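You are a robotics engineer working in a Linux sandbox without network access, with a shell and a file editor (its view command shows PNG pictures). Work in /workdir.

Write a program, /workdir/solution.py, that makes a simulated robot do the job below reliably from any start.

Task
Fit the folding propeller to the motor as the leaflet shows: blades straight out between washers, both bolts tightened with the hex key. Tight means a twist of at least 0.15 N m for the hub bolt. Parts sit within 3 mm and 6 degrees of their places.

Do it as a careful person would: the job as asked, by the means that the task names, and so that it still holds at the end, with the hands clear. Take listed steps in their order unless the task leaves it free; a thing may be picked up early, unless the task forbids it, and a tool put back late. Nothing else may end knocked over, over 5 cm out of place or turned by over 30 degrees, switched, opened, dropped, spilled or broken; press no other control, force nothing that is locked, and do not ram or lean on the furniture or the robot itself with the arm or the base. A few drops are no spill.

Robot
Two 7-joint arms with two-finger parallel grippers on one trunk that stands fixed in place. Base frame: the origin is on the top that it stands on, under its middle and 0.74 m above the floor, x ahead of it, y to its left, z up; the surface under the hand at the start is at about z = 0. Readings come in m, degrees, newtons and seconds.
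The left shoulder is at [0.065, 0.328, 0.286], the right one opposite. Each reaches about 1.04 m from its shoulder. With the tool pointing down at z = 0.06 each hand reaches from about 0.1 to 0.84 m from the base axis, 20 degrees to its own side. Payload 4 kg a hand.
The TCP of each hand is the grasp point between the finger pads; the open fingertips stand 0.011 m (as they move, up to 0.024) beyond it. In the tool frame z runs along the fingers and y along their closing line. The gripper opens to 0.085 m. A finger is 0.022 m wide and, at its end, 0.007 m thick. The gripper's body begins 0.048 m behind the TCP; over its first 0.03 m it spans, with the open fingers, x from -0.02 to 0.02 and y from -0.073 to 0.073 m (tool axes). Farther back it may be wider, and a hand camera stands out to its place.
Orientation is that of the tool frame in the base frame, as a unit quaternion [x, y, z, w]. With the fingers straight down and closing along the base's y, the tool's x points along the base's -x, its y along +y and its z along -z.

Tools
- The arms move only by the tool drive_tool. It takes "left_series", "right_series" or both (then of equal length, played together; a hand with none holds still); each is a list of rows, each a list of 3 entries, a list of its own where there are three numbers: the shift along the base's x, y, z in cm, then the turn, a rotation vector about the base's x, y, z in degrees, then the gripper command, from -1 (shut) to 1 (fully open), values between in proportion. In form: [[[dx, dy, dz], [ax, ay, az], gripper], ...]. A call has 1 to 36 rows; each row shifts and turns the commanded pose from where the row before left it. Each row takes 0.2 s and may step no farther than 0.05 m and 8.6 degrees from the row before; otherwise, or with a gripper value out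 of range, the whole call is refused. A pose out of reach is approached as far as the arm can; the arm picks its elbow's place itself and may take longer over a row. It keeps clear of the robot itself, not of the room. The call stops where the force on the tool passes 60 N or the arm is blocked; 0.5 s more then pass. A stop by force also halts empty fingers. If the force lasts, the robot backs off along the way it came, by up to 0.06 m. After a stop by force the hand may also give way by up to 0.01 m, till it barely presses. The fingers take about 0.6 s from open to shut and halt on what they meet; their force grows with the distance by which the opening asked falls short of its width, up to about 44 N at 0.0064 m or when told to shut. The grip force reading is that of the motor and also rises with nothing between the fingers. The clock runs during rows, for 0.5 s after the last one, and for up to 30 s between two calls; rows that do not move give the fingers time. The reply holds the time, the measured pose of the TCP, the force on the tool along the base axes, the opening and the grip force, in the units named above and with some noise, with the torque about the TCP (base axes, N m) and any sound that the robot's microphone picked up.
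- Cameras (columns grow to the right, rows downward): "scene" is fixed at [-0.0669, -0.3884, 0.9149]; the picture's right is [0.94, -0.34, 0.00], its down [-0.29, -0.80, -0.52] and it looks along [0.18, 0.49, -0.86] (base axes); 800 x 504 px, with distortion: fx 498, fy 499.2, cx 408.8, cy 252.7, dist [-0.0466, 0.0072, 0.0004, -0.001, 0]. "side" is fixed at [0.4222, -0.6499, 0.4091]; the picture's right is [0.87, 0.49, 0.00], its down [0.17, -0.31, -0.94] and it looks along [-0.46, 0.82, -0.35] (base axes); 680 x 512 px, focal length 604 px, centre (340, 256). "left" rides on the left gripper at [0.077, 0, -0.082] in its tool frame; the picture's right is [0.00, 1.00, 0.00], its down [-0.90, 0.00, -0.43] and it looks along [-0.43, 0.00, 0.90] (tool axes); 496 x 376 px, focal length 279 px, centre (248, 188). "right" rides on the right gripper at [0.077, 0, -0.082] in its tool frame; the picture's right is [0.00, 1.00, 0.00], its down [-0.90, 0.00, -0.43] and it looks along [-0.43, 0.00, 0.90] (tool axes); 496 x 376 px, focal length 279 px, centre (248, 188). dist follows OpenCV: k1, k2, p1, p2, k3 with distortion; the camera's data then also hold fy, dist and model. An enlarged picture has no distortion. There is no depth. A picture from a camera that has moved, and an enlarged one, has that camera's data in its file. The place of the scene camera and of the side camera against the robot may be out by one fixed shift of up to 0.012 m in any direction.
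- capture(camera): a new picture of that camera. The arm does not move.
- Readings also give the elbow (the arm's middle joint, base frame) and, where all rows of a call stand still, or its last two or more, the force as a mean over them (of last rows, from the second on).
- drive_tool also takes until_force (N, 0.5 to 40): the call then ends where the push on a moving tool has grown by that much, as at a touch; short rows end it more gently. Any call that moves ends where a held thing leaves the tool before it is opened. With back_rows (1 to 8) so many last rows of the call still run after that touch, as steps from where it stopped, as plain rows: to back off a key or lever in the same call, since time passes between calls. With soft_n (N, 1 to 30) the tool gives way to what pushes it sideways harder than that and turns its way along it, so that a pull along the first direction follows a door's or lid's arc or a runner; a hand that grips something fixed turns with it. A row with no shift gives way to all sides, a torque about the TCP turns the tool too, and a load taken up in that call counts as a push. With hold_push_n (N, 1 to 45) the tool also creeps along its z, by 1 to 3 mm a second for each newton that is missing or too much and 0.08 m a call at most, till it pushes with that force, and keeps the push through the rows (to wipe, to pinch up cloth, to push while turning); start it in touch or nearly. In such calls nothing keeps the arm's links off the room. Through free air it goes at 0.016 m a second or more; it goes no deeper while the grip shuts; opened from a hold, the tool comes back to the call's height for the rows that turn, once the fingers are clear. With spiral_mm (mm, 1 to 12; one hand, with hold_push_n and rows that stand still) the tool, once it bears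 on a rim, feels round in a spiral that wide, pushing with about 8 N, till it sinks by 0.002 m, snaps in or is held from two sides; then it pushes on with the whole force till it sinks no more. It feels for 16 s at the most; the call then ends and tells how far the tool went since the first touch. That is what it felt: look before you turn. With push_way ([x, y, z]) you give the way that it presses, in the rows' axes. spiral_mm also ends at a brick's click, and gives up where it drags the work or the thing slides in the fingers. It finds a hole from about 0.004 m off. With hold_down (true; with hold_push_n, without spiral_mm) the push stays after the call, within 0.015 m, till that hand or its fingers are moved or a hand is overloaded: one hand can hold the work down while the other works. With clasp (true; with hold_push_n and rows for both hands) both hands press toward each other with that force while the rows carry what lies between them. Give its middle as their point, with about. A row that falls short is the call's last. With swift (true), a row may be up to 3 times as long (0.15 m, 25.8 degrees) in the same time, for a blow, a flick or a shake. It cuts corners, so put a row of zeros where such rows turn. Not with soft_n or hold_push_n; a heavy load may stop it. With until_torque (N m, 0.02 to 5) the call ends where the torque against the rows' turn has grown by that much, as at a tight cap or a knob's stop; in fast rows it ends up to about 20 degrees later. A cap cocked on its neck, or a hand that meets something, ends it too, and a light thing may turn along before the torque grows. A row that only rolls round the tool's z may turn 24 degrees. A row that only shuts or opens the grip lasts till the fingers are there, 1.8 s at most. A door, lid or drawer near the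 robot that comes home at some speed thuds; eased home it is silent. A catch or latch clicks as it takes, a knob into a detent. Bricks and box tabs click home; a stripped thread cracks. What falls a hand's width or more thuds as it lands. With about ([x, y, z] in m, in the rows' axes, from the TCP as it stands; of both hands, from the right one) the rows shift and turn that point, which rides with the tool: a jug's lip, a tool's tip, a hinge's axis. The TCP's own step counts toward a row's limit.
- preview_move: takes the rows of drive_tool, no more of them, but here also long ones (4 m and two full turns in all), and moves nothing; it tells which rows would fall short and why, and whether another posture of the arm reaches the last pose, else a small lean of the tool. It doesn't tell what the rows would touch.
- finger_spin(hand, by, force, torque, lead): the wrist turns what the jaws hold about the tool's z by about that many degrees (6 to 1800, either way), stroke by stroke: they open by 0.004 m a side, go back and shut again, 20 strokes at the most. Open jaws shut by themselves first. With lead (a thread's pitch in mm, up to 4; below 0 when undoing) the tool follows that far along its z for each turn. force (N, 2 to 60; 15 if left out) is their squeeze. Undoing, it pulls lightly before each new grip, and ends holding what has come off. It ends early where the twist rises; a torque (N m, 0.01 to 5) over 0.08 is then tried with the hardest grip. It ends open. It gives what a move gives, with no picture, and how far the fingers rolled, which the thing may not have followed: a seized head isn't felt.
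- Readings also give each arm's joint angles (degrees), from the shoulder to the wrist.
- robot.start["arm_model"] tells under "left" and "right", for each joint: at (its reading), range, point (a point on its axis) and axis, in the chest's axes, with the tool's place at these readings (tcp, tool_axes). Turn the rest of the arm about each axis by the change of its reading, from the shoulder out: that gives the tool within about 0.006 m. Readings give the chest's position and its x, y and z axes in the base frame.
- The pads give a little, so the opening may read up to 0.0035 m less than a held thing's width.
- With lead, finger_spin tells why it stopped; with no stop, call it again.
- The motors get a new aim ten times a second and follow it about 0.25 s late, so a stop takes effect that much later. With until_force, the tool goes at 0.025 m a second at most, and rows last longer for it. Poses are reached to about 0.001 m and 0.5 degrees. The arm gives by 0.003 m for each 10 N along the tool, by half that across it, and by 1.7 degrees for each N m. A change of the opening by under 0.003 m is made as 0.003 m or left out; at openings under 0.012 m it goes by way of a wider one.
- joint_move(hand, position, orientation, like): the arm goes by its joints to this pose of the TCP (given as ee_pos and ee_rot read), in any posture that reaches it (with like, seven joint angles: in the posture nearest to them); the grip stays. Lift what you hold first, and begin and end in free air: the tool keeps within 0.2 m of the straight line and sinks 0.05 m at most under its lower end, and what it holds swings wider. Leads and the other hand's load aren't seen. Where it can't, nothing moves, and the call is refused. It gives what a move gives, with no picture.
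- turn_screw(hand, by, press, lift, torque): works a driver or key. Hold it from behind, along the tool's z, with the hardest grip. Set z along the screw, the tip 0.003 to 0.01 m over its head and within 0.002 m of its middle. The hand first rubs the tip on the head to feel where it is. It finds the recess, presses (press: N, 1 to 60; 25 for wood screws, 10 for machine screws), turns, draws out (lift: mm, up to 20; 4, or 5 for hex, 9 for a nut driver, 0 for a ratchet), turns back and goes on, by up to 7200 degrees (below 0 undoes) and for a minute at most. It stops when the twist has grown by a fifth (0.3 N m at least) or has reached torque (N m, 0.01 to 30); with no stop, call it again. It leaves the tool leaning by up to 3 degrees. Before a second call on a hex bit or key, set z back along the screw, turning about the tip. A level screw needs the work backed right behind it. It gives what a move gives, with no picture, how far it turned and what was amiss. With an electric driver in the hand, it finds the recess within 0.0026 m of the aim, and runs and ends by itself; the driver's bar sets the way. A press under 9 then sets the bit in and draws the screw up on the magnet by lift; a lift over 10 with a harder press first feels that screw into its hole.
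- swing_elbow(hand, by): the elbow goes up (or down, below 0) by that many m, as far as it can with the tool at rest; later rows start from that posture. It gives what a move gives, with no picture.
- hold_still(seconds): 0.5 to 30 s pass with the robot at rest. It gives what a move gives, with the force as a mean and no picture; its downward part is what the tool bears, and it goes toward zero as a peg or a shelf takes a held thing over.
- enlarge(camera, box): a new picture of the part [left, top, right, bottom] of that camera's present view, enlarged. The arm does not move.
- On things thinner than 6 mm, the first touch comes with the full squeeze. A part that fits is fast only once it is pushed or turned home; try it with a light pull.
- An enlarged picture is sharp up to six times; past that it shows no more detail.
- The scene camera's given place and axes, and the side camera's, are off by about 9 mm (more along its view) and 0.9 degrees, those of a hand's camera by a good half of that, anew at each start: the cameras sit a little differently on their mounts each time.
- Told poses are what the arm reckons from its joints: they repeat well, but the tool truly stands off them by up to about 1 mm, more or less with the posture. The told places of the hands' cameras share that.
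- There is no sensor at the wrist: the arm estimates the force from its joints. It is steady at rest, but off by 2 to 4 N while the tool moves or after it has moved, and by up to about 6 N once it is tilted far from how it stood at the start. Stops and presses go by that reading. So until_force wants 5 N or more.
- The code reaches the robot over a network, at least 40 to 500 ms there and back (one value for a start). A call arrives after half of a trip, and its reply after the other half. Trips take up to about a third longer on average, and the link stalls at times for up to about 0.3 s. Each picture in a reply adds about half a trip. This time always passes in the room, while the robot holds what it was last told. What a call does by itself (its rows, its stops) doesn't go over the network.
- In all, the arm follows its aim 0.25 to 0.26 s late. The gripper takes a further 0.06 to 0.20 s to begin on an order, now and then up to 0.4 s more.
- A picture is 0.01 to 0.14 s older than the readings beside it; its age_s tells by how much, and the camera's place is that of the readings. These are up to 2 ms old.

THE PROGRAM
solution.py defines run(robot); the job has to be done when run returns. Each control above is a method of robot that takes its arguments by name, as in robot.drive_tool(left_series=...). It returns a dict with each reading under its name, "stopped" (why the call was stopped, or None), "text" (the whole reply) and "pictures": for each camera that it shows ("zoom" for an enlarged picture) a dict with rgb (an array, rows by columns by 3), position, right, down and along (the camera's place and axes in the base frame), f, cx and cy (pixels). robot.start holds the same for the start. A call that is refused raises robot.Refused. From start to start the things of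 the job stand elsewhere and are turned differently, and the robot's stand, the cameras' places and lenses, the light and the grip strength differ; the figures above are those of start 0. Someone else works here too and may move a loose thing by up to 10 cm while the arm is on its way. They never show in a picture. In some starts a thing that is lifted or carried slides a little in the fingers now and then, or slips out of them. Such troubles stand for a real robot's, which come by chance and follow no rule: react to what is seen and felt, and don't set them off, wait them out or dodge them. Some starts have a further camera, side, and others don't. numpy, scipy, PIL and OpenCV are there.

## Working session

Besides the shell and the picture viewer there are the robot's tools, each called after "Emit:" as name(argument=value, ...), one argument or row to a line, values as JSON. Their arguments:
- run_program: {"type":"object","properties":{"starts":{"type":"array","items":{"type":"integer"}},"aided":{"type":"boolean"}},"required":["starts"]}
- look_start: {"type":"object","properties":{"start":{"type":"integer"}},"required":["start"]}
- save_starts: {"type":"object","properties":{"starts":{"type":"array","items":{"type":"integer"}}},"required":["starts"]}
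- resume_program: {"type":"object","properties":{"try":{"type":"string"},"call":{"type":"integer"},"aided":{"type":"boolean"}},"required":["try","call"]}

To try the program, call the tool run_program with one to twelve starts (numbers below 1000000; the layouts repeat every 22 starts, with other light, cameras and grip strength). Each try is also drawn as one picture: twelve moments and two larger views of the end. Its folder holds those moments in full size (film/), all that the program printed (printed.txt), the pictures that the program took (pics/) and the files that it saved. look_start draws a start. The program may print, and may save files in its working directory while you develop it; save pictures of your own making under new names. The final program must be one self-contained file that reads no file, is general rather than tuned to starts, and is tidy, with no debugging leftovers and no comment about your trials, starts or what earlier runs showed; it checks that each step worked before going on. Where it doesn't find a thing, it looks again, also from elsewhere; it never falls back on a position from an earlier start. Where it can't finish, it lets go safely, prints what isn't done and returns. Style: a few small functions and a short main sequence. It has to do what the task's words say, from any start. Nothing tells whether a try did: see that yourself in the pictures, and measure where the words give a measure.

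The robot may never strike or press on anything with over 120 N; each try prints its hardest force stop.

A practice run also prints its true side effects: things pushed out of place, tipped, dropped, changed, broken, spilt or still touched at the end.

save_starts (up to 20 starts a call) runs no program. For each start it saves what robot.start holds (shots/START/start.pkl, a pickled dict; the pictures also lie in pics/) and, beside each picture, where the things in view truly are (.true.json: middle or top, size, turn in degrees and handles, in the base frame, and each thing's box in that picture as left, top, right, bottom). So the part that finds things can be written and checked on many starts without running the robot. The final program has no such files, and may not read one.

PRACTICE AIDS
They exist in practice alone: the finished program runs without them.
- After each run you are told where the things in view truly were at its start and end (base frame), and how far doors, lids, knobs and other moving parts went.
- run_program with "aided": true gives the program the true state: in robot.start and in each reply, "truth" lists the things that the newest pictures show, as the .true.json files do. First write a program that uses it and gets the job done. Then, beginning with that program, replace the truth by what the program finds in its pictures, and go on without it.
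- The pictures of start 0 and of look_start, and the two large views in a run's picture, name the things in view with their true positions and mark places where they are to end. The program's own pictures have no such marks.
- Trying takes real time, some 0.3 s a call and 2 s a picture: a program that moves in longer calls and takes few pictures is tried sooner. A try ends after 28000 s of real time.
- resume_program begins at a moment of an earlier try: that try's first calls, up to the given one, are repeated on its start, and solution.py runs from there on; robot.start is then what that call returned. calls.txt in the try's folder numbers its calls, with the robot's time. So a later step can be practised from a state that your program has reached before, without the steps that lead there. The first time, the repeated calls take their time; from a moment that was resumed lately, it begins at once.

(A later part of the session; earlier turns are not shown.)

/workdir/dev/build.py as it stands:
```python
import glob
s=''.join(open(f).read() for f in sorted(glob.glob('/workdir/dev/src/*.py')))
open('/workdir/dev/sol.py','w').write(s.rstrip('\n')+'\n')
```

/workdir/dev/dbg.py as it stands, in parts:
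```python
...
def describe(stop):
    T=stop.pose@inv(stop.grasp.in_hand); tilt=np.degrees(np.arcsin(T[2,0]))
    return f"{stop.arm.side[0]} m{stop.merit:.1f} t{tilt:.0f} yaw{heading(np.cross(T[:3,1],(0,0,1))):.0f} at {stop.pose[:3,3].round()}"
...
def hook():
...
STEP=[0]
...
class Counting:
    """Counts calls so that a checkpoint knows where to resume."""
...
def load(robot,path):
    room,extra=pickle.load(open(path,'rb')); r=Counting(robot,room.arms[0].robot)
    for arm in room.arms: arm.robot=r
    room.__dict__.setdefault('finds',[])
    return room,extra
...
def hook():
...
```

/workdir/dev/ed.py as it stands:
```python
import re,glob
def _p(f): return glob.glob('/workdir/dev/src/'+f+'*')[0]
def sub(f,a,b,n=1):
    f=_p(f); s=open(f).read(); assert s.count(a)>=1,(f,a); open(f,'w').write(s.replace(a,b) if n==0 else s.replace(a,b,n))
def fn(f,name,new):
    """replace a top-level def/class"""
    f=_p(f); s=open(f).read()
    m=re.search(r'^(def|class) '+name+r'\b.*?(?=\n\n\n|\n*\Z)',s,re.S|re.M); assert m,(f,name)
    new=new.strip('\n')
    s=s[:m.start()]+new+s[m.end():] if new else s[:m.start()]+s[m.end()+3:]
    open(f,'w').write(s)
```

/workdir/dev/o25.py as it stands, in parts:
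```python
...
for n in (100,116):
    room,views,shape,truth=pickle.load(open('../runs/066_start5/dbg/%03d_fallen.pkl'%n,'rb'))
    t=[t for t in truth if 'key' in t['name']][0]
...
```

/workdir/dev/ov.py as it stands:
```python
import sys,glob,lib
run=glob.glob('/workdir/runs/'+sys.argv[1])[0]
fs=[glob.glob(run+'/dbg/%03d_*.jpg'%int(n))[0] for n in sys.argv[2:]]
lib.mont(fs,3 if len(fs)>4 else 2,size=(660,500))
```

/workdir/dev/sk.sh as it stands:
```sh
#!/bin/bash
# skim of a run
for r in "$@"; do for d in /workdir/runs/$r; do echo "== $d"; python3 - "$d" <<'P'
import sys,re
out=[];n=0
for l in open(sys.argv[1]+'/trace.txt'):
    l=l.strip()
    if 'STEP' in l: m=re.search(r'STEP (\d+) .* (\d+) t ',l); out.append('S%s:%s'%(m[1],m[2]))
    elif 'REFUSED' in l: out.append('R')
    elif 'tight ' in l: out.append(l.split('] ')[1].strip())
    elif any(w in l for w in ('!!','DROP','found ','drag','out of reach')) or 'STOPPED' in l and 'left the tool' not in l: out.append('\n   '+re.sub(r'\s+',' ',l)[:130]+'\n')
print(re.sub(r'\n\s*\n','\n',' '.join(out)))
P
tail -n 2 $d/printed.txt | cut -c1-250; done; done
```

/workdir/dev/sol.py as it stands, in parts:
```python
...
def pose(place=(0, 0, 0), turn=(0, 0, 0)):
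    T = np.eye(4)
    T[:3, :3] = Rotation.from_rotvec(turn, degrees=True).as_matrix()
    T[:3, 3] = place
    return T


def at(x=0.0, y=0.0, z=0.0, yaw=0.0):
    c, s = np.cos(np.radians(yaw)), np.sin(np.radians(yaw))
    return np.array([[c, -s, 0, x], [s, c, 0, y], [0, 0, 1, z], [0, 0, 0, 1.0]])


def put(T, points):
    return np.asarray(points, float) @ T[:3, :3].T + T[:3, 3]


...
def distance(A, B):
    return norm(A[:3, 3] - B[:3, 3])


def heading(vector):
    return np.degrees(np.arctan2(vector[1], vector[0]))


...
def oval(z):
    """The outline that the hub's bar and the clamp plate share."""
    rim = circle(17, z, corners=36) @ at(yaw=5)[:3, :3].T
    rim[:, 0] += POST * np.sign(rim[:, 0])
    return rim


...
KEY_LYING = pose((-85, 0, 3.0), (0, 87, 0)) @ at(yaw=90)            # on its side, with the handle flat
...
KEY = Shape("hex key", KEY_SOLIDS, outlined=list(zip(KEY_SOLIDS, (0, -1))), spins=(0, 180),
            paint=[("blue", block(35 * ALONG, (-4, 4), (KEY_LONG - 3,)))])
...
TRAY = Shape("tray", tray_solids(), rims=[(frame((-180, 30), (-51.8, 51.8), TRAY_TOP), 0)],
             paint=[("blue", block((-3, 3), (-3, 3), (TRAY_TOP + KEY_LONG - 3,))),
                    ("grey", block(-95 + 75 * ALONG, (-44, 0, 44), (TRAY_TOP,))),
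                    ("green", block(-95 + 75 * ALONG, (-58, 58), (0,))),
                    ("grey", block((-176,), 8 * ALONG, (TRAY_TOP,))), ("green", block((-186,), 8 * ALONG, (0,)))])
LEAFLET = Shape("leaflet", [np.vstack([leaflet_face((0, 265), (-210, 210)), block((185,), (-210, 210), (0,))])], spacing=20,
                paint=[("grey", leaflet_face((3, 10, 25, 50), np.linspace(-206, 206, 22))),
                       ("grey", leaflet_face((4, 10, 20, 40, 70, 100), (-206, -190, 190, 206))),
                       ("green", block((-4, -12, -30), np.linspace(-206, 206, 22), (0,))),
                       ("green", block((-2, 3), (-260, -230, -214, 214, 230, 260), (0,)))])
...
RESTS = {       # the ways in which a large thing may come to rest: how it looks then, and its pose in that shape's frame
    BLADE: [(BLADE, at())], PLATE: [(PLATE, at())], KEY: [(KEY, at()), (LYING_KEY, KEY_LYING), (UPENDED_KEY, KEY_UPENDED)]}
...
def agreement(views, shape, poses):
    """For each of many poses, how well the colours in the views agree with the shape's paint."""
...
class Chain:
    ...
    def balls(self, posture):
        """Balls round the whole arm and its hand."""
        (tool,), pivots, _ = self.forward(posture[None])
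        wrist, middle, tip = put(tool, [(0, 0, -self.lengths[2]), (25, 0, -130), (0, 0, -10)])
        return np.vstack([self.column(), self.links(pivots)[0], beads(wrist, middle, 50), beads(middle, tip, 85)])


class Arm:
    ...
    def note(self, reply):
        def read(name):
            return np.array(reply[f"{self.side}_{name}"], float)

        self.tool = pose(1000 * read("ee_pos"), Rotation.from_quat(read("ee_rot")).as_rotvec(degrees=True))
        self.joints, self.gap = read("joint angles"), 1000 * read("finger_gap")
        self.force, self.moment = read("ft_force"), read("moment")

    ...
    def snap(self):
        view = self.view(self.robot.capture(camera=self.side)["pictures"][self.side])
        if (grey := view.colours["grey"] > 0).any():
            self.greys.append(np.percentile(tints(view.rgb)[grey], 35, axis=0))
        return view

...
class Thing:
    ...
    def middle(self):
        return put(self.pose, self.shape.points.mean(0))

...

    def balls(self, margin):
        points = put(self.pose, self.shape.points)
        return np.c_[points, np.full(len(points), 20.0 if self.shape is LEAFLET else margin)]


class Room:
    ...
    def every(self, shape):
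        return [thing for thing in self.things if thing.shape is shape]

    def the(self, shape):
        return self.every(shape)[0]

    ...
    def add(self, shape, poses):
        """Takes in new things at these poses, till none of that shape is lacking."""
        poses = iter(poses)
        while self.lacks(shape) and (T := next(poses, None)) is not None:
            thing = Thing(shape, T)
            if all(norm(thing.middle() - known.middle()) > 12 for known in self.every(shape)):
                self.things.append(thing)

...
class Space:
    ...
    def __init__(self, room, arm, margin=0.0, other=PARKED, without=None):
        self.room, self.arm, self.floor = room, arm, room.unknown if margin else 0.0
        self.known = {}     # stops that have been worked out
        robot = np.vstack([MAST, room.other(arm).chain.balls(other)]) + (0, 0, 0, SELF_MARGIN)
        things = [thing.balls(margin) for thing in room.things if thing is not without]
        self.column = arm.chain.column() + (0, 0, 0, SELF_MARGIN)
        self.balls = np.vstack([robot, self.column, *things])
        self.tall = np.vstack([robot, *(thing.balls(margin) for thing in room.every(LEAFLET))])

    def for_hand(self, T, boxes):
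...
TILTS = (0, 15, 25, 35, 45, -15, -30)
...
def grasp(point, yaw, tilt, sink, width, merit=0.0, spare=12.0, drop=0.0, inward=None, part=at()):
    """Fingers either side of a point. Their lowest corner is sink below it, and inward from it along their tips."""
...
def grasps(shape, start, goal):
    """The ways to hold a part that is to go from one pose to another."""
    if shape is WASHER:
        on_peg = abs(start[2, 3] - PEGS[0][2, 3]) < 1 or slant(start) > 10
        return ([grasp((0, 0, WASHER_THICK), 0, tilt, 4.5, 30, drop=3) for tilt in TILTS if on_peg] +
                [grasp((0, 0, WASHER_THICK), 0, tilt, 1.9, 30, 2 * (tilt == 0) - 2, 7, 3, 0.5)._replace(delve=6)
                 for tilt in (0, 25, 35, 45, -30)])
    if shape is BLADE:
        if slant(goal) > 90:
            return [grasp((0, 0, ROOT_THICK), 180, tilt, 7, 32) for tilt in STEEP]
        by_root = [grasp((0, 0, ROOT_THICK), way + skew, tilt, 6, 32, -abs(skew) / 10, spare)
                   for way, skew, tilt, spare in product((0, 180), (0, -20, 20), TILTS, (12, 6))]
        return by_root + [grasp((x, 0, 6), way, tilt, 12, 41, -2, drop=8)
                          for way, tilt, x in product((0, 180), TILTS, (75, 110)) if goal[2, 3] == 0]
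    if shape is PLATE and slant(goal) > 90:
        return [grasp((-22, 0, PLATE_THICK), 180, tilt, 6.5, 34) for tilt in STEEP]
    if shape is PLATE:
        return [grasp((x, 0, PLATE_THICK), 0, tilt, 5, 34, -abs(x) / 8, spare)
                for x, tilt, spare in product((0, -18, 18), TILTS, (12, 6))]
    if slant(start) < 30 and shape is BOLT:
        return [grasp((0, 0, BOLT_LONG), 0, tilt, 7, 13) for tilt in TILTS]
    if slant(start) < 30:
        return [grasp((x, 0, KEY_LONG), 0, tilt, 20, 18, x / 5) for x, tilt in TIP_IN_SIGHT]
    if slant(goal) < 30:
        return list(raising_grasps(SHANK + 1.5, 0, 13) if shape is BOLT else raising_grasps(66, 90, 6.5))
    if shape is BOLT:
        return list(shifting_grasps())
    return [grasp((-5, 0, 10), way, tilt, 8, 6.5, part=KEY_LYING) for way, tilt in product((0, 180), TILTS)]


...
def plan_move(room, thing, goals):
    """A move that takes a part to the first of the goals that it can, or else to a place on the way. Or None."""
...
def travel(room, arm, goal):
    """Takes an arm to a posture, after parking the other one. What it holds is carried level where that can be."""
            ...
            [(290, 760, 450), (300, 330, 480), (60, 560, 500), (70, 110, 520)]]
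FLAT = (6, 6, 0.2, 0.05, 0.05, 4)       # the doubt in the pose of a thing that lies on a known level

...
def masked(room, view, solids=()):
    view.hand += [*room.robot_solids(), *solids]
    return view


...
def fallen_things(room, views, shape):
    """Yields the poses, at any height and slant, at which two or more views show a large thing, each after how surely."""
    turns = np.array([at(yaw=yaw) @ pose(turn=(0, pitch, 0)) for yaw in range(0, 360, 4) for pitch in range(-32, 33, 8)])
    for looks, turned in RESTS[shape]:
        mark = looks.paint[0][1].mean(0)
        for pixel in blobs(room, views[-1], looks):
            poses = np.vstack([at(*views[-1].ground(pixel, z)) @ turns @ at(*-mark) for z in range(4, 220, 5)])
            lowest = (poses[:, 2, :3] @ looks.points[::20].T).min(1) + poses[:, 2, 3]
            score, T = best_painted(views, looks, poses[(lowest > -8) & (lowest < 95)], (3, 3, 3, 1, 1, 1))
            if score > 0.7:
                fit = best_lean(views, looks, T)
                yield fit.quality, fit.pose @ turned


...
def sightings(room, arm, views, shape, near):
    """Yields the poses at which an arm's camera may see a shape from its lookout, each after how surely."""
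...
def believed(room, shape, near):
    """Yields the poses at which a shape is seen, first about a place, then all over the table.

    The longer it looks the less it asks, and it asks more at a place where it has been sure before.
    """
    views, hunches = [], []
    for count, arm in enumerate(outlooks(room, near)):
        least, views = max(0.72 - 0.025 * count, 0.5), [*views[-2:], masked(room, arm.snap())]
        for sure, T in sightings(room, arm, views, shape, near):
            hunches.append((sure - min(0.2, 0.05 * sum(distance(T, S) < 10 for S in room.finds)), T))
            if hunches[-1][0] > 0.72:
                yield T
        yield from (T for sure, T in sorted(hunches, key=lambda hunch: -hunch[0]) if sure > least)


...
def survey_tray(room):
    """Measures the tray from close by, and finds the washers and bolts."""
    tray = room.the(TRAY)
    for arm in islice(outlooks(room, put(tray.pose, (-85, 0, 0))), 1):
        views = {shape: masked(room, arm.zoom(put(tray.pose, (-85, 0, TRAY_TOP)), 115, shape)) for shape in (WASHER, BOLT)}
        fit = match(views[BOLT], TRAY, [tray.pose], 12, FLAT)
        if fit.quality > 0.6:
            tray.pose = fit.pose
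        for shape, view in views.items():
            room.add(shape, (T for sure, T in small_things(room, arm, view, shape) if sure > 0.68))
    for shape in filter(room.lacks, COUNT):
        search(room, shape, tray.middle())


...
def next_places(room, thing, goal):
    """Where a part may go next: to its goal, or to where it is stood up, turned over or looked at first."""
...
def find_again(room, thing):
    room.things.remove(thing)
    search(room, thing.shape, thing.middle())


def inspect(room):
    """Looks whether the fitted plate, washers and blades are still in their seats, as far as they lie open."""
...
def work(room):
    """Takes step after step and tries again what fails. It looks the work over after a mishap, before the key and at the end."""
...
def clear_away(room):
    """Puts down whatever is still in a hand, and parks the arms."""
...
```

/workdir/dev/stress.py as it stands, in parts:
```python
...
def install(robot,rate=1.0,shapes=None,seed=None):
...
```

```bash
cd /workdir/dev; cat > e_tmp.py <<'E'
from ed import *
sub('g_','yield fit.quality, fit.pose @ turned','yield min(fit.quality, *agreement(views, looks, fit.pose[None])) - 0.1, fit.pose @ turned')
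sub('g_','''        least, views = max(0.72 - 0.025 * count, 0.5), [*views[-2:], masked(room, arm.snap())]
        for sure, T in sightings(room, arm, views, shape, near):
            hunches.append((sure - min(0.2, 0.05 * sum(distance(T, S) < 10 for S in room.finds)), T))
            if hunches[-1][0] > 0.72:
''','''        least, views = max(SURE - 0.015 * count, 0.48), [*views[-2:], masked(room, arm.snap())]
        for sure, T in sightings(room, arm, views, shape, near):
            hunches.append((sure - min(0.1, 0.04 * sum(distance(T, S) < 10 for S in room.finds)), T))
            if hunches[-1][0] > SURE:
''')
sub('g_','if sure > 0.68))','if sure > SURE))')
sub('g_','''FLAT = (''','''SURE = 0.62                             # a sighting that is as sure as this is believed at once
FLAT = (''')
E
python3 e_tmp.py && python3 build.py; cat > o24.py <<'E'
import pickle,glob,sys,sol,dbg
from sol import *
out=[]
for f in sorted(glob.glob('../runs/0[56]*/dbg/*_fallen.pkl'))[int(sys.argv[1])::2]:
    try: room,views,shape,truth=pickle.load(open(f,'rb'))
    except Exception as e: continue
    if shape not in RESTS or '066_start5' in f and int(f[-14:-11])>110: continue
    k={'blade':'blade','clamp plate':'plate','hex key':'key'}[shape.name]
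    ts=[t for t in truth if k in t['name']]
    for q,T in fallen_things(room,views,shape):
        c=put(T,(shape.points.max(0)+shape.points.min(0))/2)
        e=min([norm(1000*np.array(t['centre'])-c) for t in ts],default=999)
        out.append((k,e<15,round(float(q),2),f[8:19]+f[-14:-11]))
for k in ('blade','plate','key'):
    print(k,'true',sorted(o[2] for o in out if o[0]==k and o[1])); print('  false',sorted([o[2:] for o in out if o[0]==k and not o[1]])[::-1][:5])
E
(timeout 500 python3 o24.py 0 > /tmp/a0.txt &); timeout 500 python3 o24.py 1; sleep 20; cat /tmp/a0.txt
```

```text
blade true [0.58, 0.59, 0.66, 0.67, 0.69, 0.71, 0.72, 0.72, 0.73, 0.75, 0.77, 0.78, 0.78, 0.78, 0.81, 0.81, 0.81, 0.82, 0.84]
  false [(0.69, '060_start15019'), (0.35, '062_start18011'), (0.35, '062_start18009'), (0.3, '056_start1/025'), (0.06, '058_start0/039')]
plate true [0.49, 0.78, 0.8, 0.8, 0.8, 0.82, 0.83, 0.83, 0.85, 0.86, 0.86, 0.88]
  false []
key true [0.19, 0.41, 0.5, 0.6, 0.67, 0.69, 0.7, 0.75, 0.8, 0.84, 0.85, 0.86]
  false [(0.51, '056_start1/074'), (0.46, '056_start1/084'), (0.4, '056_start1/131'), (0.38, '056_start1/105'), (0.34, '059_start8/120')]
blade true [0.62, 0.67, 0.71, 0.73, 0.73, 0.74, 0.75, 0.75, 0.76, 0.76, 0.77, 0.77, 0.79, 0.8, 0.82, 0.82, 0.82]
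  false [(0.74, '055_start4/002'), (0.38, '062_start18012')]
plate true [0.66, 0.74, 0.75, 0.79, 0.81, 0.82, 0.84, 0.85, 0.87, 0.89, 0.89, 0.9]
  false []
key true [0.42, 0.56, 0.6, 0.61, 0.72, 0.8, 0.8, 0.81, 0.81, 0.82, 0.82, 0.87, 0.87, 0.87, 0.88]
  false [(0.73, '066_start5/108'), (0.55, '066_start5/108'), (0.52, '066_start5/108'), (0.5, '059_start12214'), (0.43, '056_start1/096')]
```

```bash
cd /workdir; cat >> dev/dbg.py <<'E'
def resume_lost(robot,folder,k,shape,near):
    """resume in mid-step, where the first loose thing of a shape has just been lost"""
    room,_=load(robot,'/workdir/runs/%s/state_%d.pkl'%(folder,k)); STEP[0]=k
    for arm in room.arms:
        arm.note(robot.start); arm.aim=arm.tool; arm.part=None; arm.grip=0.123
    thing=min((t for t in room.every(shape) if not t.step),key=lambda t:norm(t.middle()-near)); thing.pose=at(*near)
    try: sol.find_again(room,thing); sol.inspect(room); sol.work(room)
    except Trouble as e: print('NOT DONE',e)
    sol.clear_away(room)
E
cat > solution.py <<'E'
import sys,os; os.environ['OMP_NUM_THREADS']='1'; sys.path.insert(0,'/workdir/dev')
import sol,dbg,time; dbg.hook()
def run(robot):
    dbg.resume_lost(robot,'066_start5',14,sol.KEY,(379,-235,68))
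E
```

```text
(no output)
```

Emit:
resume_program(
  try="066_start5",
  call=776,
  aided=true,
)

```text
start 5: the program ran to its end; ended at 6504 s after 1788 calls; force stops 0; side effects: none; picture: runs/068_start5/film.png
truly, at the start (base frame, m): propeller blade middle [0.174, 0.548, 0.007], turned -1.0 degrees; nylon washer middle [0.055, -0.075, 0.016], turned -90.0 degrees; nylon washer middle [0.102, -0.075, 0.016], turned -90.0 degrees; propeller blade middle [0.173, 0.7, 0.007], turned 158.0 degrees; nylon washer middle [0.055, -0.125, 0.016], turned -90.0 degrees; nylon washer middle [0.102, -0.125, 0.016], turned -90.0 degrees; clamp plate middle [0.025, 0.141, 0.004], turned 59.0 degrees; hub bolt middle [0.145, -0.075, 0.015], turned -90.0 degrees; hub bolt middle [0.149, -0.107, 0.011], turned 100.0 degrees; t-handle hex key middle [0.205, -0.1, 0.066], turned -90.0 degrees; leaflet middle [0.315, 0.222, 0.133], turned -90.0 degrees; tape measure middle [0.52, -0.27, 0.033], turned -107.0 degrees
truly, at the end (base frame, m): propeller blade middle [0.156, 0.387, 0.061], turned 90.0 degrees; nylon washer middle [0.154, 0.223, 0.053], turned -106.0 degrees; nylon washer middle [0.155, 0.277, 0.053], turned -58.0 degrees; propeller blade middle [0.153, 0.114, 0.061], turned -91.0 degrees; nylon washer middle [0.155, 0.223, 0.066], turned 101.0 degrees; nylon washer middle [0.155, 0.277, 0.066], turned 113.0 degrees; clamp plate middle [0.155, 0.25, 0.071], turned -91.0 degrees; hub bolt middle [0.155, 0.223, 0.075], turned 34.0 degrees; hub bolt middle [0.155, 0.277, 0.077], turned -134.0 degrees
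NOT DONE it does not work to put the key in its tube
```

```bash
cd /workdir; cut -c1-170 runs/068_start5/trace.txt | sed 's/  */ /g' | grep -v "look_down_on\|inspect" | head -50
```

```text
[761] search hex key [ 379. -235. 163.]
[772] #4 fallen hex key q0.16 3 [ 577. -235. -8.] slant 51.2 
[784] #6 fallen hex key q0.53 3 [209. 191. -6.] slant 45.0 TRUE-seen [ -0.1 -83.9 -12.9] yaw -5.5 tilt 70.0
[784] #6 fallen hex key q0.40 3 [170. 48. 68.] slant 125.7 TRUE-seen [ 11. -14.8 -8. ] yaw -2.4 tilt 70.0
[784] #6 fallen hex key q0.45 3 [257. 201. 87.] slant 122.8 TRUE-seen [-27.3 -86.1 -29.6] yaw -1.7 tilt 70.0
[810] #8 round hex key 5 face True slant 46 TRUE-seen [ 5.1 -86.1 -22.5] yaw 25.4 tilt 71.0
[810] found [223. 127. 69.] slant 46 TRUE-seen [ 5.1 -86.1 -22.5] yaw 25.4 tilt 71.0
[816] STEP 14 put the key in its tube 10 t 1668 cpu 18
[816] drag hex key left [223. 127. 69.] [-25. 0. 0.] tilt 20
[828] feel False short -0.4 F [ 2. -1. 2.] 
[832] !! in fit_part : a hex key is lost
[832] search hex key [198. 127. 69.]
[843] #12 fallen hex key q0.44 2 [214. 25. -19.] slant 57.3 TRUE-seen [ -3.3 -10.5 7.8] yaw 10.0 tilt 71.0
[847] #13 fallen hex key q0.25 3 [150. 42. -1.] slant 76.8 TRUE-seen [ 25.7 -14.7 9.1] yaw -0.7 tilt 71.0
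[847] #13 fallen hex key q0.40 3 [206. 146. 154.] slant 157.2 TRUE-seen [ -0. -64. -76.3] yaw 9.6 tilt 71.0
[849] #14 fallen hex key q0.10 3 [152. 209. 102.] slant 51.3 TRUE-seen [ 64.1 -96.5 -117.8] yaw -17.0 tilt 71.0
[849] #14 fallen hex key q0.55 3 [199. 10. 11.] slant 74.6 TRUE-seen [ 4. -0.5 -4.9] yaw -0.9 tilt 71.0
[851] #15 fallen hex key q0.71 3 [209. 9. 2.] slant 70.8 TRUE-seen [-0.6 -0.4 -0.5] yaw 0.4 tilt 71.0
[851] #15 fallen hex key q0.36 3 [169. 71. 109.] slant 131.9 TRUE-seen [ 14. -29.7 -46.5] yaw -15.2 tilt 71.0
[865] #16 round hex key 5 face True slant 71 TRUE-seen [-0.9 -0.6 -0.9] yaw 0.4 tilt 71.0
[865] found [231. 97. 34.] slant 71 TRUE-seen [-0.9 -0.6 -0.9] yaw 0.4 tilt 71.0
[872] STEP 15 put the key in its tube 10 t 1839 cpu 53
[872] drag hex key right [231. 97. 34.] [-55. 23. 0.] tilt 35
[883] feel False short 1.1 F [-2. -4. 4.] 
[887] !! in fit_part : a hex key is lost
[887] search hex key [175. 120. 34.]
[894] #20 fallen hex key q0.33 2 [203. 35. -11.] slant 48.0 TRUE-seen [ 3.2 -12.2 -7.7] yaw -7.5 tilt 71.0
[897] #21 fallen hex key q0.35 3 [208. 9. 3.] slant 87.0 TRUE-seen [-6.1 -1.9 15.8] yaw -19.5 tilt 71.0
[899] #22 fallen hex key q0.34 3 [205. 12. 20.] slant 81.9 TRUE-seen [ 4.7 -5.7 -6.6] yaw -18.7 tilt 71.0
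[901] #23 fallen hex key q0.43 3 [207. 11. -1.] slant 76.7 TRUE-seen [-0.5 -3. 8.5] yaw -18.7 tilt 71.0
[901] #23 fallen hex key q0.19 3 [208. 174. 135.] slant 146.2 TRUE-seen [ 4.3 -76.4 -62.3] yaw -14.9 tilt 71.0
[913] #25 fallen hex key q0.50 3 [222. 188. -2.] slant 40.3 TRUE-seen [ -4.8 -83.6 -22.9] yaw -3.9 tilt 71.0
[913] #25 fallen hex key q0.42 3 [200. 21. 77.] slant 119.3 TRUE-seen [ 1.9 -5.3 -24.8] yaw -4.1 tilt 71.0
[913] #25 fallen hex key q0.24 3 [241. 109. 122.] slant 180.0 TRUE-seen [-19.4 -44.3 -39. ] yaw -3.1 tilt 71.0
[925] #27 fallen hex key q0.42 3 [202. 18. 73.] slant 117.3 TRUE-seen [ 0.4 -3.6 -23.5] yaw -6.3 tilt 71.0
[925] #27 fallen hex key q0.40 3 [221. 198. 106.] slant 130.0 TRUE-seen [ -7.1 -87.2 -44.8] yaw -2.6 tilt 71.0
[951] #29 round hex key 5 face True slant 0 TRUE-seen [ -6.5 -136.4 -44. ] yaw -5.1 tilt 72.0
[951] found [229. 201. 100.] slant 0 TRUE-seen [ -6.5 -136.4 -44. ] yaw -5.1 tilt 72.0
[957] STEP 16 put the key in its tube 10 t 2093 cpu 87
[957] pick hex key r m-9.5 t-15 yaw-33 at [229. 201. 5.] w 18 30.0
[966] !! in pick : a hex key is lost
[966] search hex key [229. 201. 100.]
[973] #33 fallen hex key q0.45 2 [221. 11. -21.] slant 64.5 TRUE-seen [-8.3 -0.2 16.3] yaw -7.4 tilt 72.0
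[973] #33 fallen hex key q0.42 2 [211. 57. 122.] slant 156.5 TRUE-seen [ 5.2 -15.9 -43.7] yaw 63.3 tilt 72.0
[978] #35 fallen hex key q0.30 3 [178. 224. 59.] slant 42.6 TRUE-seen [ 37.2 -118.1 -82.2] yaw -0.4 tilt 72.0
[978] #35 fallen hex key q0.26 3 [152. 30. 3.] slant 87.0 TRUE-seen [22.5 -4.1 15.8] yaw 12.6 tilt 72.0
[980] #36 fallen hex key q0.36 3 [277. 40. -16.] slant 42.5 TRUE-seen [-35.8 -11.7 -6.7] yaw -2.1 tilt 72.0
[980] #36 fallen hex key q0.58 3 [202. 12. -2.] slant 69.8 TRUE-seen [ 1.6 -1.1 2.7] yaw -1.6 tilt 72.0
[993] #38 fallen hex key q0.35 3 [221. 201. 21.] slant 54.9 TRUE-seen [ -6.6 -87. -34.1] yaw -11.1 tilt 72.0
[993] #38 fallen hex key q0.39 3 [205. 24. 67.] slant 123.7 TRUE-seen [ -2.2 -6.2 -11.1] yaw -4.1 tilt 72.0
```

```bash
cd /workdir; dev/sk.sh '068_*' | grep -v "!! in fit_part" | cut -c1-120 | head -70; python3 dev/ov.py 068_start5 15 16
```

```text
== /workdir/runs/068_start5

   [810] found [223. 127. 69.] slant 46 TRUE-seen [ 5.1 -86.1 -22.5] yaw 25.4 tilt 71.0
 S14:10 
   [816] drag hex key left [223. 127. 69.] [-25. 0. 0.] tilt 20
   [865] found [231. 97. 34.] slant 71 TRUE-seen [-0.9 -0.6 -0.9] yaw 0.4 tilt 71.0
 S15:10 
   [872] drag hex key right [231. 97. 34.] [-55. 23. 0.] tilt 35
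   [951] found [229. 201. 100.] slant 0 TRUE-seen [ -6.5 -136.4 -44. ] yaw -5.1 tilt 72.0
 S16:10 
   [966] !! in pick : a hex key is lost
   [1007] found [232. 97. 37.] slant 69 TRUE-seen [-1.7 -1. -2.6] yaw -1.3 tilt 72.0
 S17:10 
   [1014] drag hex key right [232. 97. 37.] [-42. -42. 0.] tilt 0
   [1072] found [232. 97. 34.] slant 71 TRUE-seen [-1.3 -0.5 -0.6] yaw -0.2 tilt 72.0
 S18:10 
   [1079] drag hex key left [232. 97. 34.] [-60. 0. 0.] tilt 45
   [1147] found [233. 128. 46.] slant 123 TRUE-seen [ -5.9 -92.1 -42.2] yaw -1.9 tilt 72.0
 S19:10 
   [1153] drag hex key right [233. 128. 46.] [-42. -42. 0.] tilt 35
   [1211] found [232. 96. 39.] slant 68 TRUE-seen [-1.1 -0.5 -3.9] yaw 1.4 tilt 72.0
 S20:10 
   [1217] drag hex key right [232. 96. 39.] [-42. -42. 0.] tilt 0
   [1283] found [232. 97. 33.] slant 71 TRUE-seen [-1.5 -0.5 -0.4] yaw -0.3 tilt 72.0
 S21:10 
   [1290] drag hex key left [232. 97. 33.] [-60. 0. 0.] tilt 35
   [1351] found [232. 97. 34.] slant 71 TRUE-seen [-1.7 -0.7 -0.9] yaw -0.3 tilt 72.0
 S22:4 S23:10 
   [1393] drag hex key left [232. 97. 34.] [-42. 42. 0.] tilt 45
   [1432] found [234. 97. 33.] slant 72 TRUE-seen [-0.6 -0.7 -1. ] yaw 0.7 tilt 72.0
 S24:10 
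   [1439] drag hex key right [234. 97. 33.] [-10. -23. 0.] tilt 0
   [1524] found [269. 198. 172.] slant 37 TRUE-seen [ -51.7 -152.2 -123.9] yaw 43.3 tilt 72.0
 S25:10 
   [1538] !! in pick : a hex key is lost
   [1577] found [242. 101. 8.] slant 87 TRUE-seen [-8. -2.5 14.5] yaw -18.1 tilt 72.0
 S26:10 
   [1585] !! in plan_drag : a hex key is lost
   [1635] found [236. 129. 49.] slant 122 TRUE-seen [ -7.2 -92.9 -45.8] yaw 0.1 tilt 72.0
 S27:10 
   [1644] drag hex key right [236. 129. 49.] [23. 55. 0.] tilt 45
   [1704] found [243. 102. 8.] slant 87 TRUE-seen [-8.4 -4. 14.5] yaw -18.3 tilt 72.0
 S28:10 
   [1715] !! in plan_drag : a hex key is lost
   [1784] found [230. 134. 44.] slant 116 TRUE-seen [ -4.4 -100.4 -37.5] yaw 3.4 tilt 72.0
 S29:10 
   [1790] drag hex key right [230. 134. 44.] [-42. -42. 0.] tilt 0
   [1866] found [239. 129. 45.] slant 115 TRUE-seen [-16.5 -95.3 -38.5] yaw -0.5 tilt 72.0
 S30:10 
   [1872] drag hex key right [239. 129. 45.] [10. 23. 0.] tilt 45
   [1945] found [233. 97. 35.] slant 72 TRUE-seen [-0.1 -0.3 -3. ] yaw 0.4 tilt 72.0
 S31:10 
   [1958] drag hex key right [233. 97. 35.] [-25. 0. 0.] tilt 45
   [2028] found [235. 128. 48.] slant 125 TRUE-seen [ -6. -90.7 -46.5] yaw -0.7 tilt 72.0
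 S32:10 
   [2034] drag hex key right [235. 128. 48.] [-10. -23. 0.] tilt 20
   [2111] found [256. 196. 168.] slant 40 TRUE-seen [ -22.6 -151.2 -120.7] yaw 42.2 tilt 72.0
 S33:10 
   [2130] !! in pick : a hex key is lost
   [2159] found [233. 97. 33.] slant 72 TRUE-seen [ 0.4 -0.4 -0.9] yaw 0.2 tilt 72.0
 S34:10 
   [2165] drag hex key right [233. 97. 33.] [-23. 55. 0.] tilt 20
   [2227] found [233. 98. 35.] slant 70 TRUE-seen [-0. -1.2 -2.6] yaw 0.7 tilt 72.0
 S35:10 
   [2234] drag hex key right [233. 98. 35.] [-55. -23. 0.] tilt 0
   [2312] found [237. 128. 47.] slant 119 TRUE-seen [-11.6 -93.3 -42.4] yaw -0.6 tilt 72.0
 S36:10 
   [2325] drag hex key right [237. 128. 47.] [ 0. 25. 0.] tilt 0
   [2386] found [224. 113. 48.] slant 129 TRUE-seen [ 27.4 -48.7 -48.2] yaw 0.4 tilt 72.0
 S37:10 
```

View /workdir/runs/068_start5/film.png

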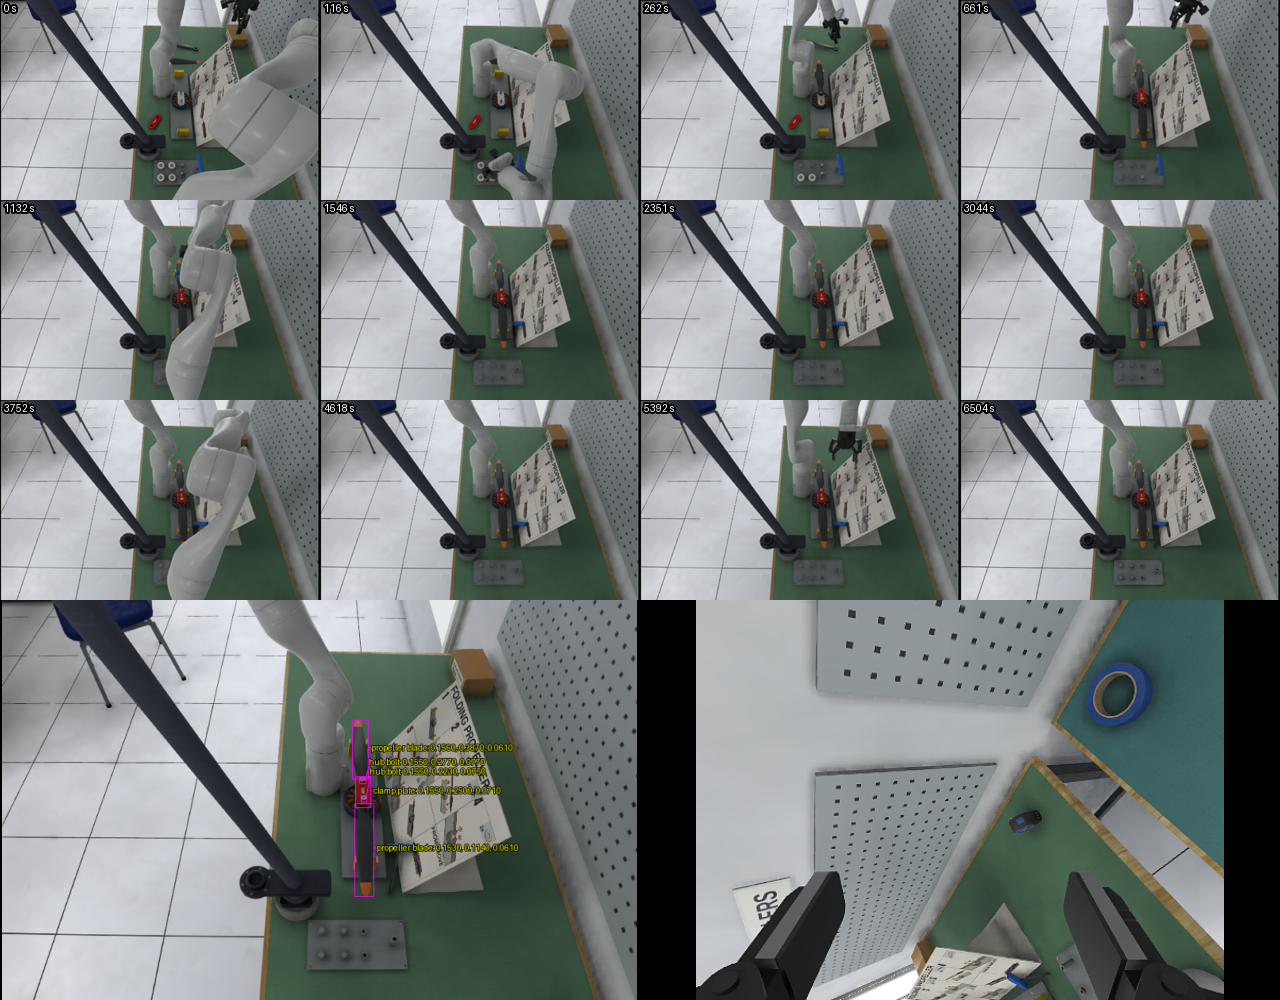

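```bash
cd /workdir/dev; cat > e_tmp.py <<'E'
from ed import *
sub('f_','''    return [grasp((-5, 0, 10), way, tilt, 8, 6.5, part=KEY_LYING) for way, tilt in product((0, 180), TILTS)]
''','''    by_shaft = [grasp((x, 0, 10), way, tilt, 8, 6.5, x / 10, part=KEY_LYING) for x, way, tilt in product((-5, -35), (0, 180), TILTS)]
    return by_shaft + [grasp((28, y, 18), way, tilt, 12, 18, -3, part=KEY_LYING)
                       for y, way, tilt in product((-22, 22), (90, 270), (*TILTS, -45))]
''')
sub('e_','''    def balls(self, margin):
        points = put(self.pose, self.shape.points)
        return np.c_[points, np.full(len(points), 20.0 if self.shape is LEAFLET else margin)]
''','''    def balls(self, margin):
        points = put(self.pose, self.shape.points)
        return np.c_[points, np.full(len(points), margin)]
''')
sub('e_','''        things = [thing.balls(margin) for thing in room.things if thing is not without]
''','''        things = [thing.balls(margin) for thing in room.things if thing is not without and thing.shape is not LEAFLET]
        leaflet = [thing.balls(max(20 - 4 * room.setbacks, margin, 6)) for thing in room.every(LEAFLET)]
''')
sub('e_','''        self.balls = np.vstack([robot, self.column, *things])
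        self.tall = np.vstack([robot, *(thing.balls(margin) for thing in room.every(LEAFLET))])
''','''        self.balls = np.vstack([robot, self.column, *things, *leaflet])
        self.tall = np.vstack([robot, *(thing.balls(20)[::5] for thing in room.every(LEAFLET))])
''')
E
cp -r src /tmp/src_keep; python3 e_tmp.py && python3 build.py; grep -A14 "^def skin" src/a_geometry.py; grep -h "^\[.*things" ../runs/06[056]*/trace.txt | grep -o "('leafl[^)]*)" | uniq | tr '\n' ' '; cat > o26.py <<'E'
import pickle,sys,time,sol,dbg
from sol import *
room,_=pickle.load(open('../runs/068_start5/state_15.pkl','rb'))
key=room.the(KEY); print(len(LEAFLET.points),room.the(LEAFLET).pose[:3,3],heading(room.the(LEAFLET).pose[:,0]),key.middle())
for sb in (0,2,4):
    room.setbacks=sb; t=time.time(); goal=room.the(TRAY).pose@room.key_seat
    m=plan_move(room,key,next_places(room,key,goal)); print(sb,m and (dbg.describe(m.first),m.first.grasp.width,dbg.describe(m.second)),time.time()-t)
E
python3 o26.py
```

```text
def skin(solid, spacing):
    """Points all over the surface of a convex solid."""
    points = []
    for a, b, c in solid[ConvexHull(solid).simplices]:
        t = np.linspace(0, 1, int(2 * max(norm(b - a), norm(c - a), norm(c - b)) / spacing) + 2)
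        u, v = (w.reshape(-1, 1) for w in np.meshgrid(t, t))
        points.append((a + u * (b - a) + v * (c - a))[(u + v)[:, 0] <= 1.0001])
    points = np.vstack(points)
    return points[np.unique(np.round(points / spacing), axis=0, return_index=True)[1]]


def bounds(solids, rounding=0.0):
    """Rows of middle, half size and corner radius of the box round each solid."""
    return np.array([[*(s.max(0) + s.min(0)) / 2, *np.ptp(s, axis=0) / 2, rounding] for s in solids])

('leafl', -182, -340, 100) ('leafl', 418, 148, 100) ('leafl', 410, 246, 100) ('leafl', -186, 354, 100) ('leafl', 401, 355, 100) ('leafl', -178, 336, 100) ('leafl', -181, -340, 100) ('leafl', 411, 246, 100) ('leafl', -187, 357, 100) ('leafl', 401, 355, 100) ('leafl', -157, 311, 100) ('leafl', 392, -213, 100) ('leafl', 498, 188, 100) ('leafl', -181, -341, 100) ('leafl', -186, 357, 100) ('leafl', 401, 354, 100) ('leafl', 349, 223, 100) ('leafl', 419, 150, 100) 928 [223.21 219.28  -0.03] 0.4040073480178438 [230.61  97.18  34.17]
0 None 0.6613762378692627
2 ('l m-8.2 t-9 yaw-16 at [209.  10.   3.]', 18, 'l m-5.8 t45 yaw-176 at [377. -45.   3.]') 1.2372353076934814
4 ('r m-4.6 t-28 yaw-16 at [209.  10.   3.]', 18, 'r m-4.9 t25 yaw-50 at [ 225. -308.    3.]') 1.2161645889282227
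```

```bash
cd /workdir/dev; cp /tmp/src_keep/e_room.py src/e_room.py; cat > e_tmp.py <<'E'
from ed import *
sub('e_','np.full(len(points), 20.0 if self.shape is LEAFLET else margin)','np.full(len(points), max(margin, 10) if self.shape is LEAFLET else margin)')
sub('e_','*(thing.balls(margin) for thing in room.every(LEAFLET))','*(thing.balls(20) for thing in room.every(LEAFLET))')
E
python3 e_tmp.py && python3 build.py; python3 o26.py; python3 - <<'E'
s=open('/workdir/dev/dbg.py').read()
s=s.replace("            s.n+=1\n","            s.n+=1\n            if s.n>CAP[0]: raise SystemError('dev cap')\n")
s=s.replace("N=[0];","CAP=[1400]; N=[0];")
open('/workdir/dev/dbg.py','w').write(s)
E
cat fullstress.py; cat knock.py; grep -n "STEP 1[0-4]" ../runs/066_start6/trace.txt;  grep -n "STEP" ../runs/066_start16/trace.txt | tail -2
```

```text
928 [223.21 219.28  -0.03] 0.4040073480178438 [230.61  97.18  34.17]
0 ('r m-4.0 t-28 yaw-16 at [209.  10.   3.]', 18, 'r m-3.6 t25 yaw45 at [ 418. -274.    3.]') 1.3083958625793457
2 ('l m-8.3 t-28 yaw-16 at [209.  10.   3.]', 18, 'l m-3.3 t25 yaw158 at [ 415. -154.    3.]') 1.3267560005187988
4 ('r m-7.4 t-38 yaw-16 at [209.  10.   3.]', 18, 'r m-5.2 t15 yaw80 at [ 441. -163.    3.]') 1.9532785415649414
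import sys,os; os.environ['OMP_NUM_THREADS']='1'; sys.path.insert(0,'/workdir/dev')
import sol,dbg,time,stress; dbg.hook()
def run(robot):
    r=dbg.Counting(robot); stress.install(r); sol.run(r); print('calls',r.n,'time',r.t,'cpu %.0f'%time.process_time())
import sys,os; os.environ['OMP_NUM_THREADS']='1'; sys.path.insert(0,'/workdir/dev')
import sol,dbg,time; dbg.hook()
from sol import *
FOLDER,K='060_start18',6
def knock(room,blade,yaw):
    goal=blade.pose
    arm,posture,(_,first,*swing,above)=sol.plan_swing(room,blade,goal)
    hand=inv(first)@goal
    arm.jaws(60); travel(room,arm,posture); arm.move(first,stride=5); arm.jaws(50,45,40,0); dbg.log('knock gap',arm.gap,arm.side)
    for y in np.linspace(0,yaw,5): arm.move(goal@at(yaw=y)@pose(turn=(0,-3.5,0))@inv(hand),stride=5); dbg.log('  F',arm.force.round())
    arm.jaws(60); arm.rise_to(above[2,3])
def blades(): dbg.log('TRUTH',[(t['centre'],t['yaw'],t['tilt']) for t in dbg.R[0].truth if 'blade' in t['name'] or 'nylon' in t['name'] and t['centre'][2]>.06])
def run(robot):
    room,_=dbg.load(robot,'/workdir/runs/%s/state_%d.pkl'%(FOLDER,K))
    steps=sol.fittings()
    sol.inspect(room); blades()
    for number,yaw in ((4,-30),(3,-14),(4,45)):
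        blade=[t for t in room.things if t.step==number][0]
        dbg.log('KNOCK',number,yaw)
        try: knock(room,blade,yaw)
        except Trouble as e: dbg.log('no knock',e); continue
        sol.inspect(room); blades()
        for _ in range(4):
            step=sol.open_steps(room)[0]
            if step.number>6: break
            try: sol.fit_part(room,step)
            except Lost as e: sol.find_again(room,e.thing)
            except Trouble as e: pass
            blades()
    sol.clear_away(room)
129:[261] STEP 10 fit a clamp plate 7 t 567 cpu 46
140:[280] STEP 11 fit a bolt 8 t 606 cpu 48
150:[302] STEP 12 fit a bolt 9 t 650 cpu 49
166:[330] STEP 13 tighten a bolt 10 t 708 cpu 51
222:[416] STEP 14 tighten a bolt 10 t 865 cpu 58
110:[284] STEP 9 fit a bolt 9 t 670 cpu 55
133:[339] STEP 10 tighten a bolt 10 t 785 cpu 63
```

```bash
cd /workdir/dev; cat stress.py; grep -h "STOPPED.*left the tool" -B1 ../runs/05[69]*/trace.txt ../runs/06[056]*/trace.txt | grep -o "STOPPED [a-z_]* stopped\( in row [0-9]*\)\?" | sort | uniq -c;  grep -h "^\[[0-9]*\] search" ../runs/05[69]*/trace.txt ../runs/06[056]*/trace.txt | wc -l
```

```text
"""Drops each part once on purpose, to practise the recovery."""
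import sol,dbg,time,zlib
from sol import *
def install(robot,rate=1.0,shapes=None,seed=None):
    rng=np.random.default_rng(int(time.time()) if seed is None else seed); done=set(); cur=[None]; plan=[None]
    for name in ('fit_part','key_round'):
        def make(f):
            def g(room,step):
                cur[0]=step.number; return f(room,step)
            return g
        setattr(sol,name,make(getattr(sol,name)))
    def drop(arm,v):
        thing=arm.part; arm.part=None; p=arm.held[:3,3].round()
        step=np.r_[v*0.2,0,0,0]; g=arm.grip; arm.grip=float(2*(arm.gap+9)/OPEN-1)
        arm.drive([step,step]); arm.drive([-step,-step]); thing.pose=arm.held
        dbg.log('DROP',thing.shape.name,p,v.round()); raise Lost(thing)
    _travel=sol.travel; _swing=Arm.swing; _way=sol.waypoints
    def travel(room,arm,goal):
        plan[0]=None
        if arm.part and cur[0] not in done and (not shapes or arm.part.shape.name in shapes) and np.abs(goal-arm.joints).max()>15:
            done.add(cur[0])
            if rng.random()<rate: plan[0]=[min(1,rng.uniform(0,1.2)),arm.tool.copy(),arm.chain.forward(goal[None])[0][0],room]
        _travel(room,arm,goal)
        if plan[0] and arm.part:
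            plan[0]=None; arm.move(at(*rng.normal(0,8,2),-rng.uniform(0,30))@arm.aim); drop(arm,np.zeros(3))
    def swing(arm,posture):
        if plan[0] and arm.part:
            u,A,B,room=plan[0]; ps=np.linspace(arm.joints,posture,20); Ts=arm.chain.forward(ps)[0]
            for i,T in enumerate(Ts):
                if i and u<1 and distance(T,A)/(distance(T,A)+distance(T,B))>u:
                    plan[0]=None; _swing(arm,ps[i]); v=(T-Ts[i-1])[:3,3]*(1,1,0); drop(arm,v/norm(v)*rng.uniform(0,100))
        return _swing(arm,posture)
    sol.travel=travel; Arm.swing=swing
      3 STOPPED drive_tool stopped in row 1
      1 STOPPED drive_tool stopped in row 2
      9 STOPPED drive_tool stopped in row 3
      2 STOPPED drive_tool stopped in row 4
      5 STOPPED drive_tool stopped in row 5
      4 STOPPED drive_tool stopped in row 6
      1 STOPPED drive_tool stopped in row 9
     23 STOPPED joint_move stopped
119
```

```bash
cd /workdir/dev; python3 - <<'E'
s=open('stress.py').read()
s=s.replace("def install(robot,rate=1.0,shapes=None,seed=None):","def install(robot,rate=1.0,shapes=None,seed=None,most=1,quick=False):")
s=s.replace("done=set()","done=[]").replace("cur[0] not in done and","done.count(cur[0])<(most*2 if cur[0]==10 else most) and")
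s=s.replace("""            done.add(cur[0])
            if rng.random()<rate: plan[0]""","""            if rng.random()<rate: done.append(cur[0]); plan[0]""")
s+="""    if quick:
        def find_head(room,arm,bolt,sweep): sol.travel(room,arm,sweep.posture); return ()
        sol.find_head=find_head; sol.tighten=lambda *a: True
"""
open('stress.py','w').write(s)
E
cat > multistress.py <<'E'
import sys,os; os.environ['OMP_NUM_THREADS']='1'; sys.path.insert(0,'/workdir/dev')
import sol,dbg,time,stress; dbg.hook(); dbg.CAP[0]=1700
def run(robot):
    r=dbg.Counting(robot); stress.install(r,rate=.55,most=2,quick=True)
    try: sol.run(r)
    except SystemError as e: print(e)
    print('calls',r.n,'time',r.t,'cpu %.0f'%time.process_time())
E
cp multistress.py ../solution.py
```

```text
(no output)
```

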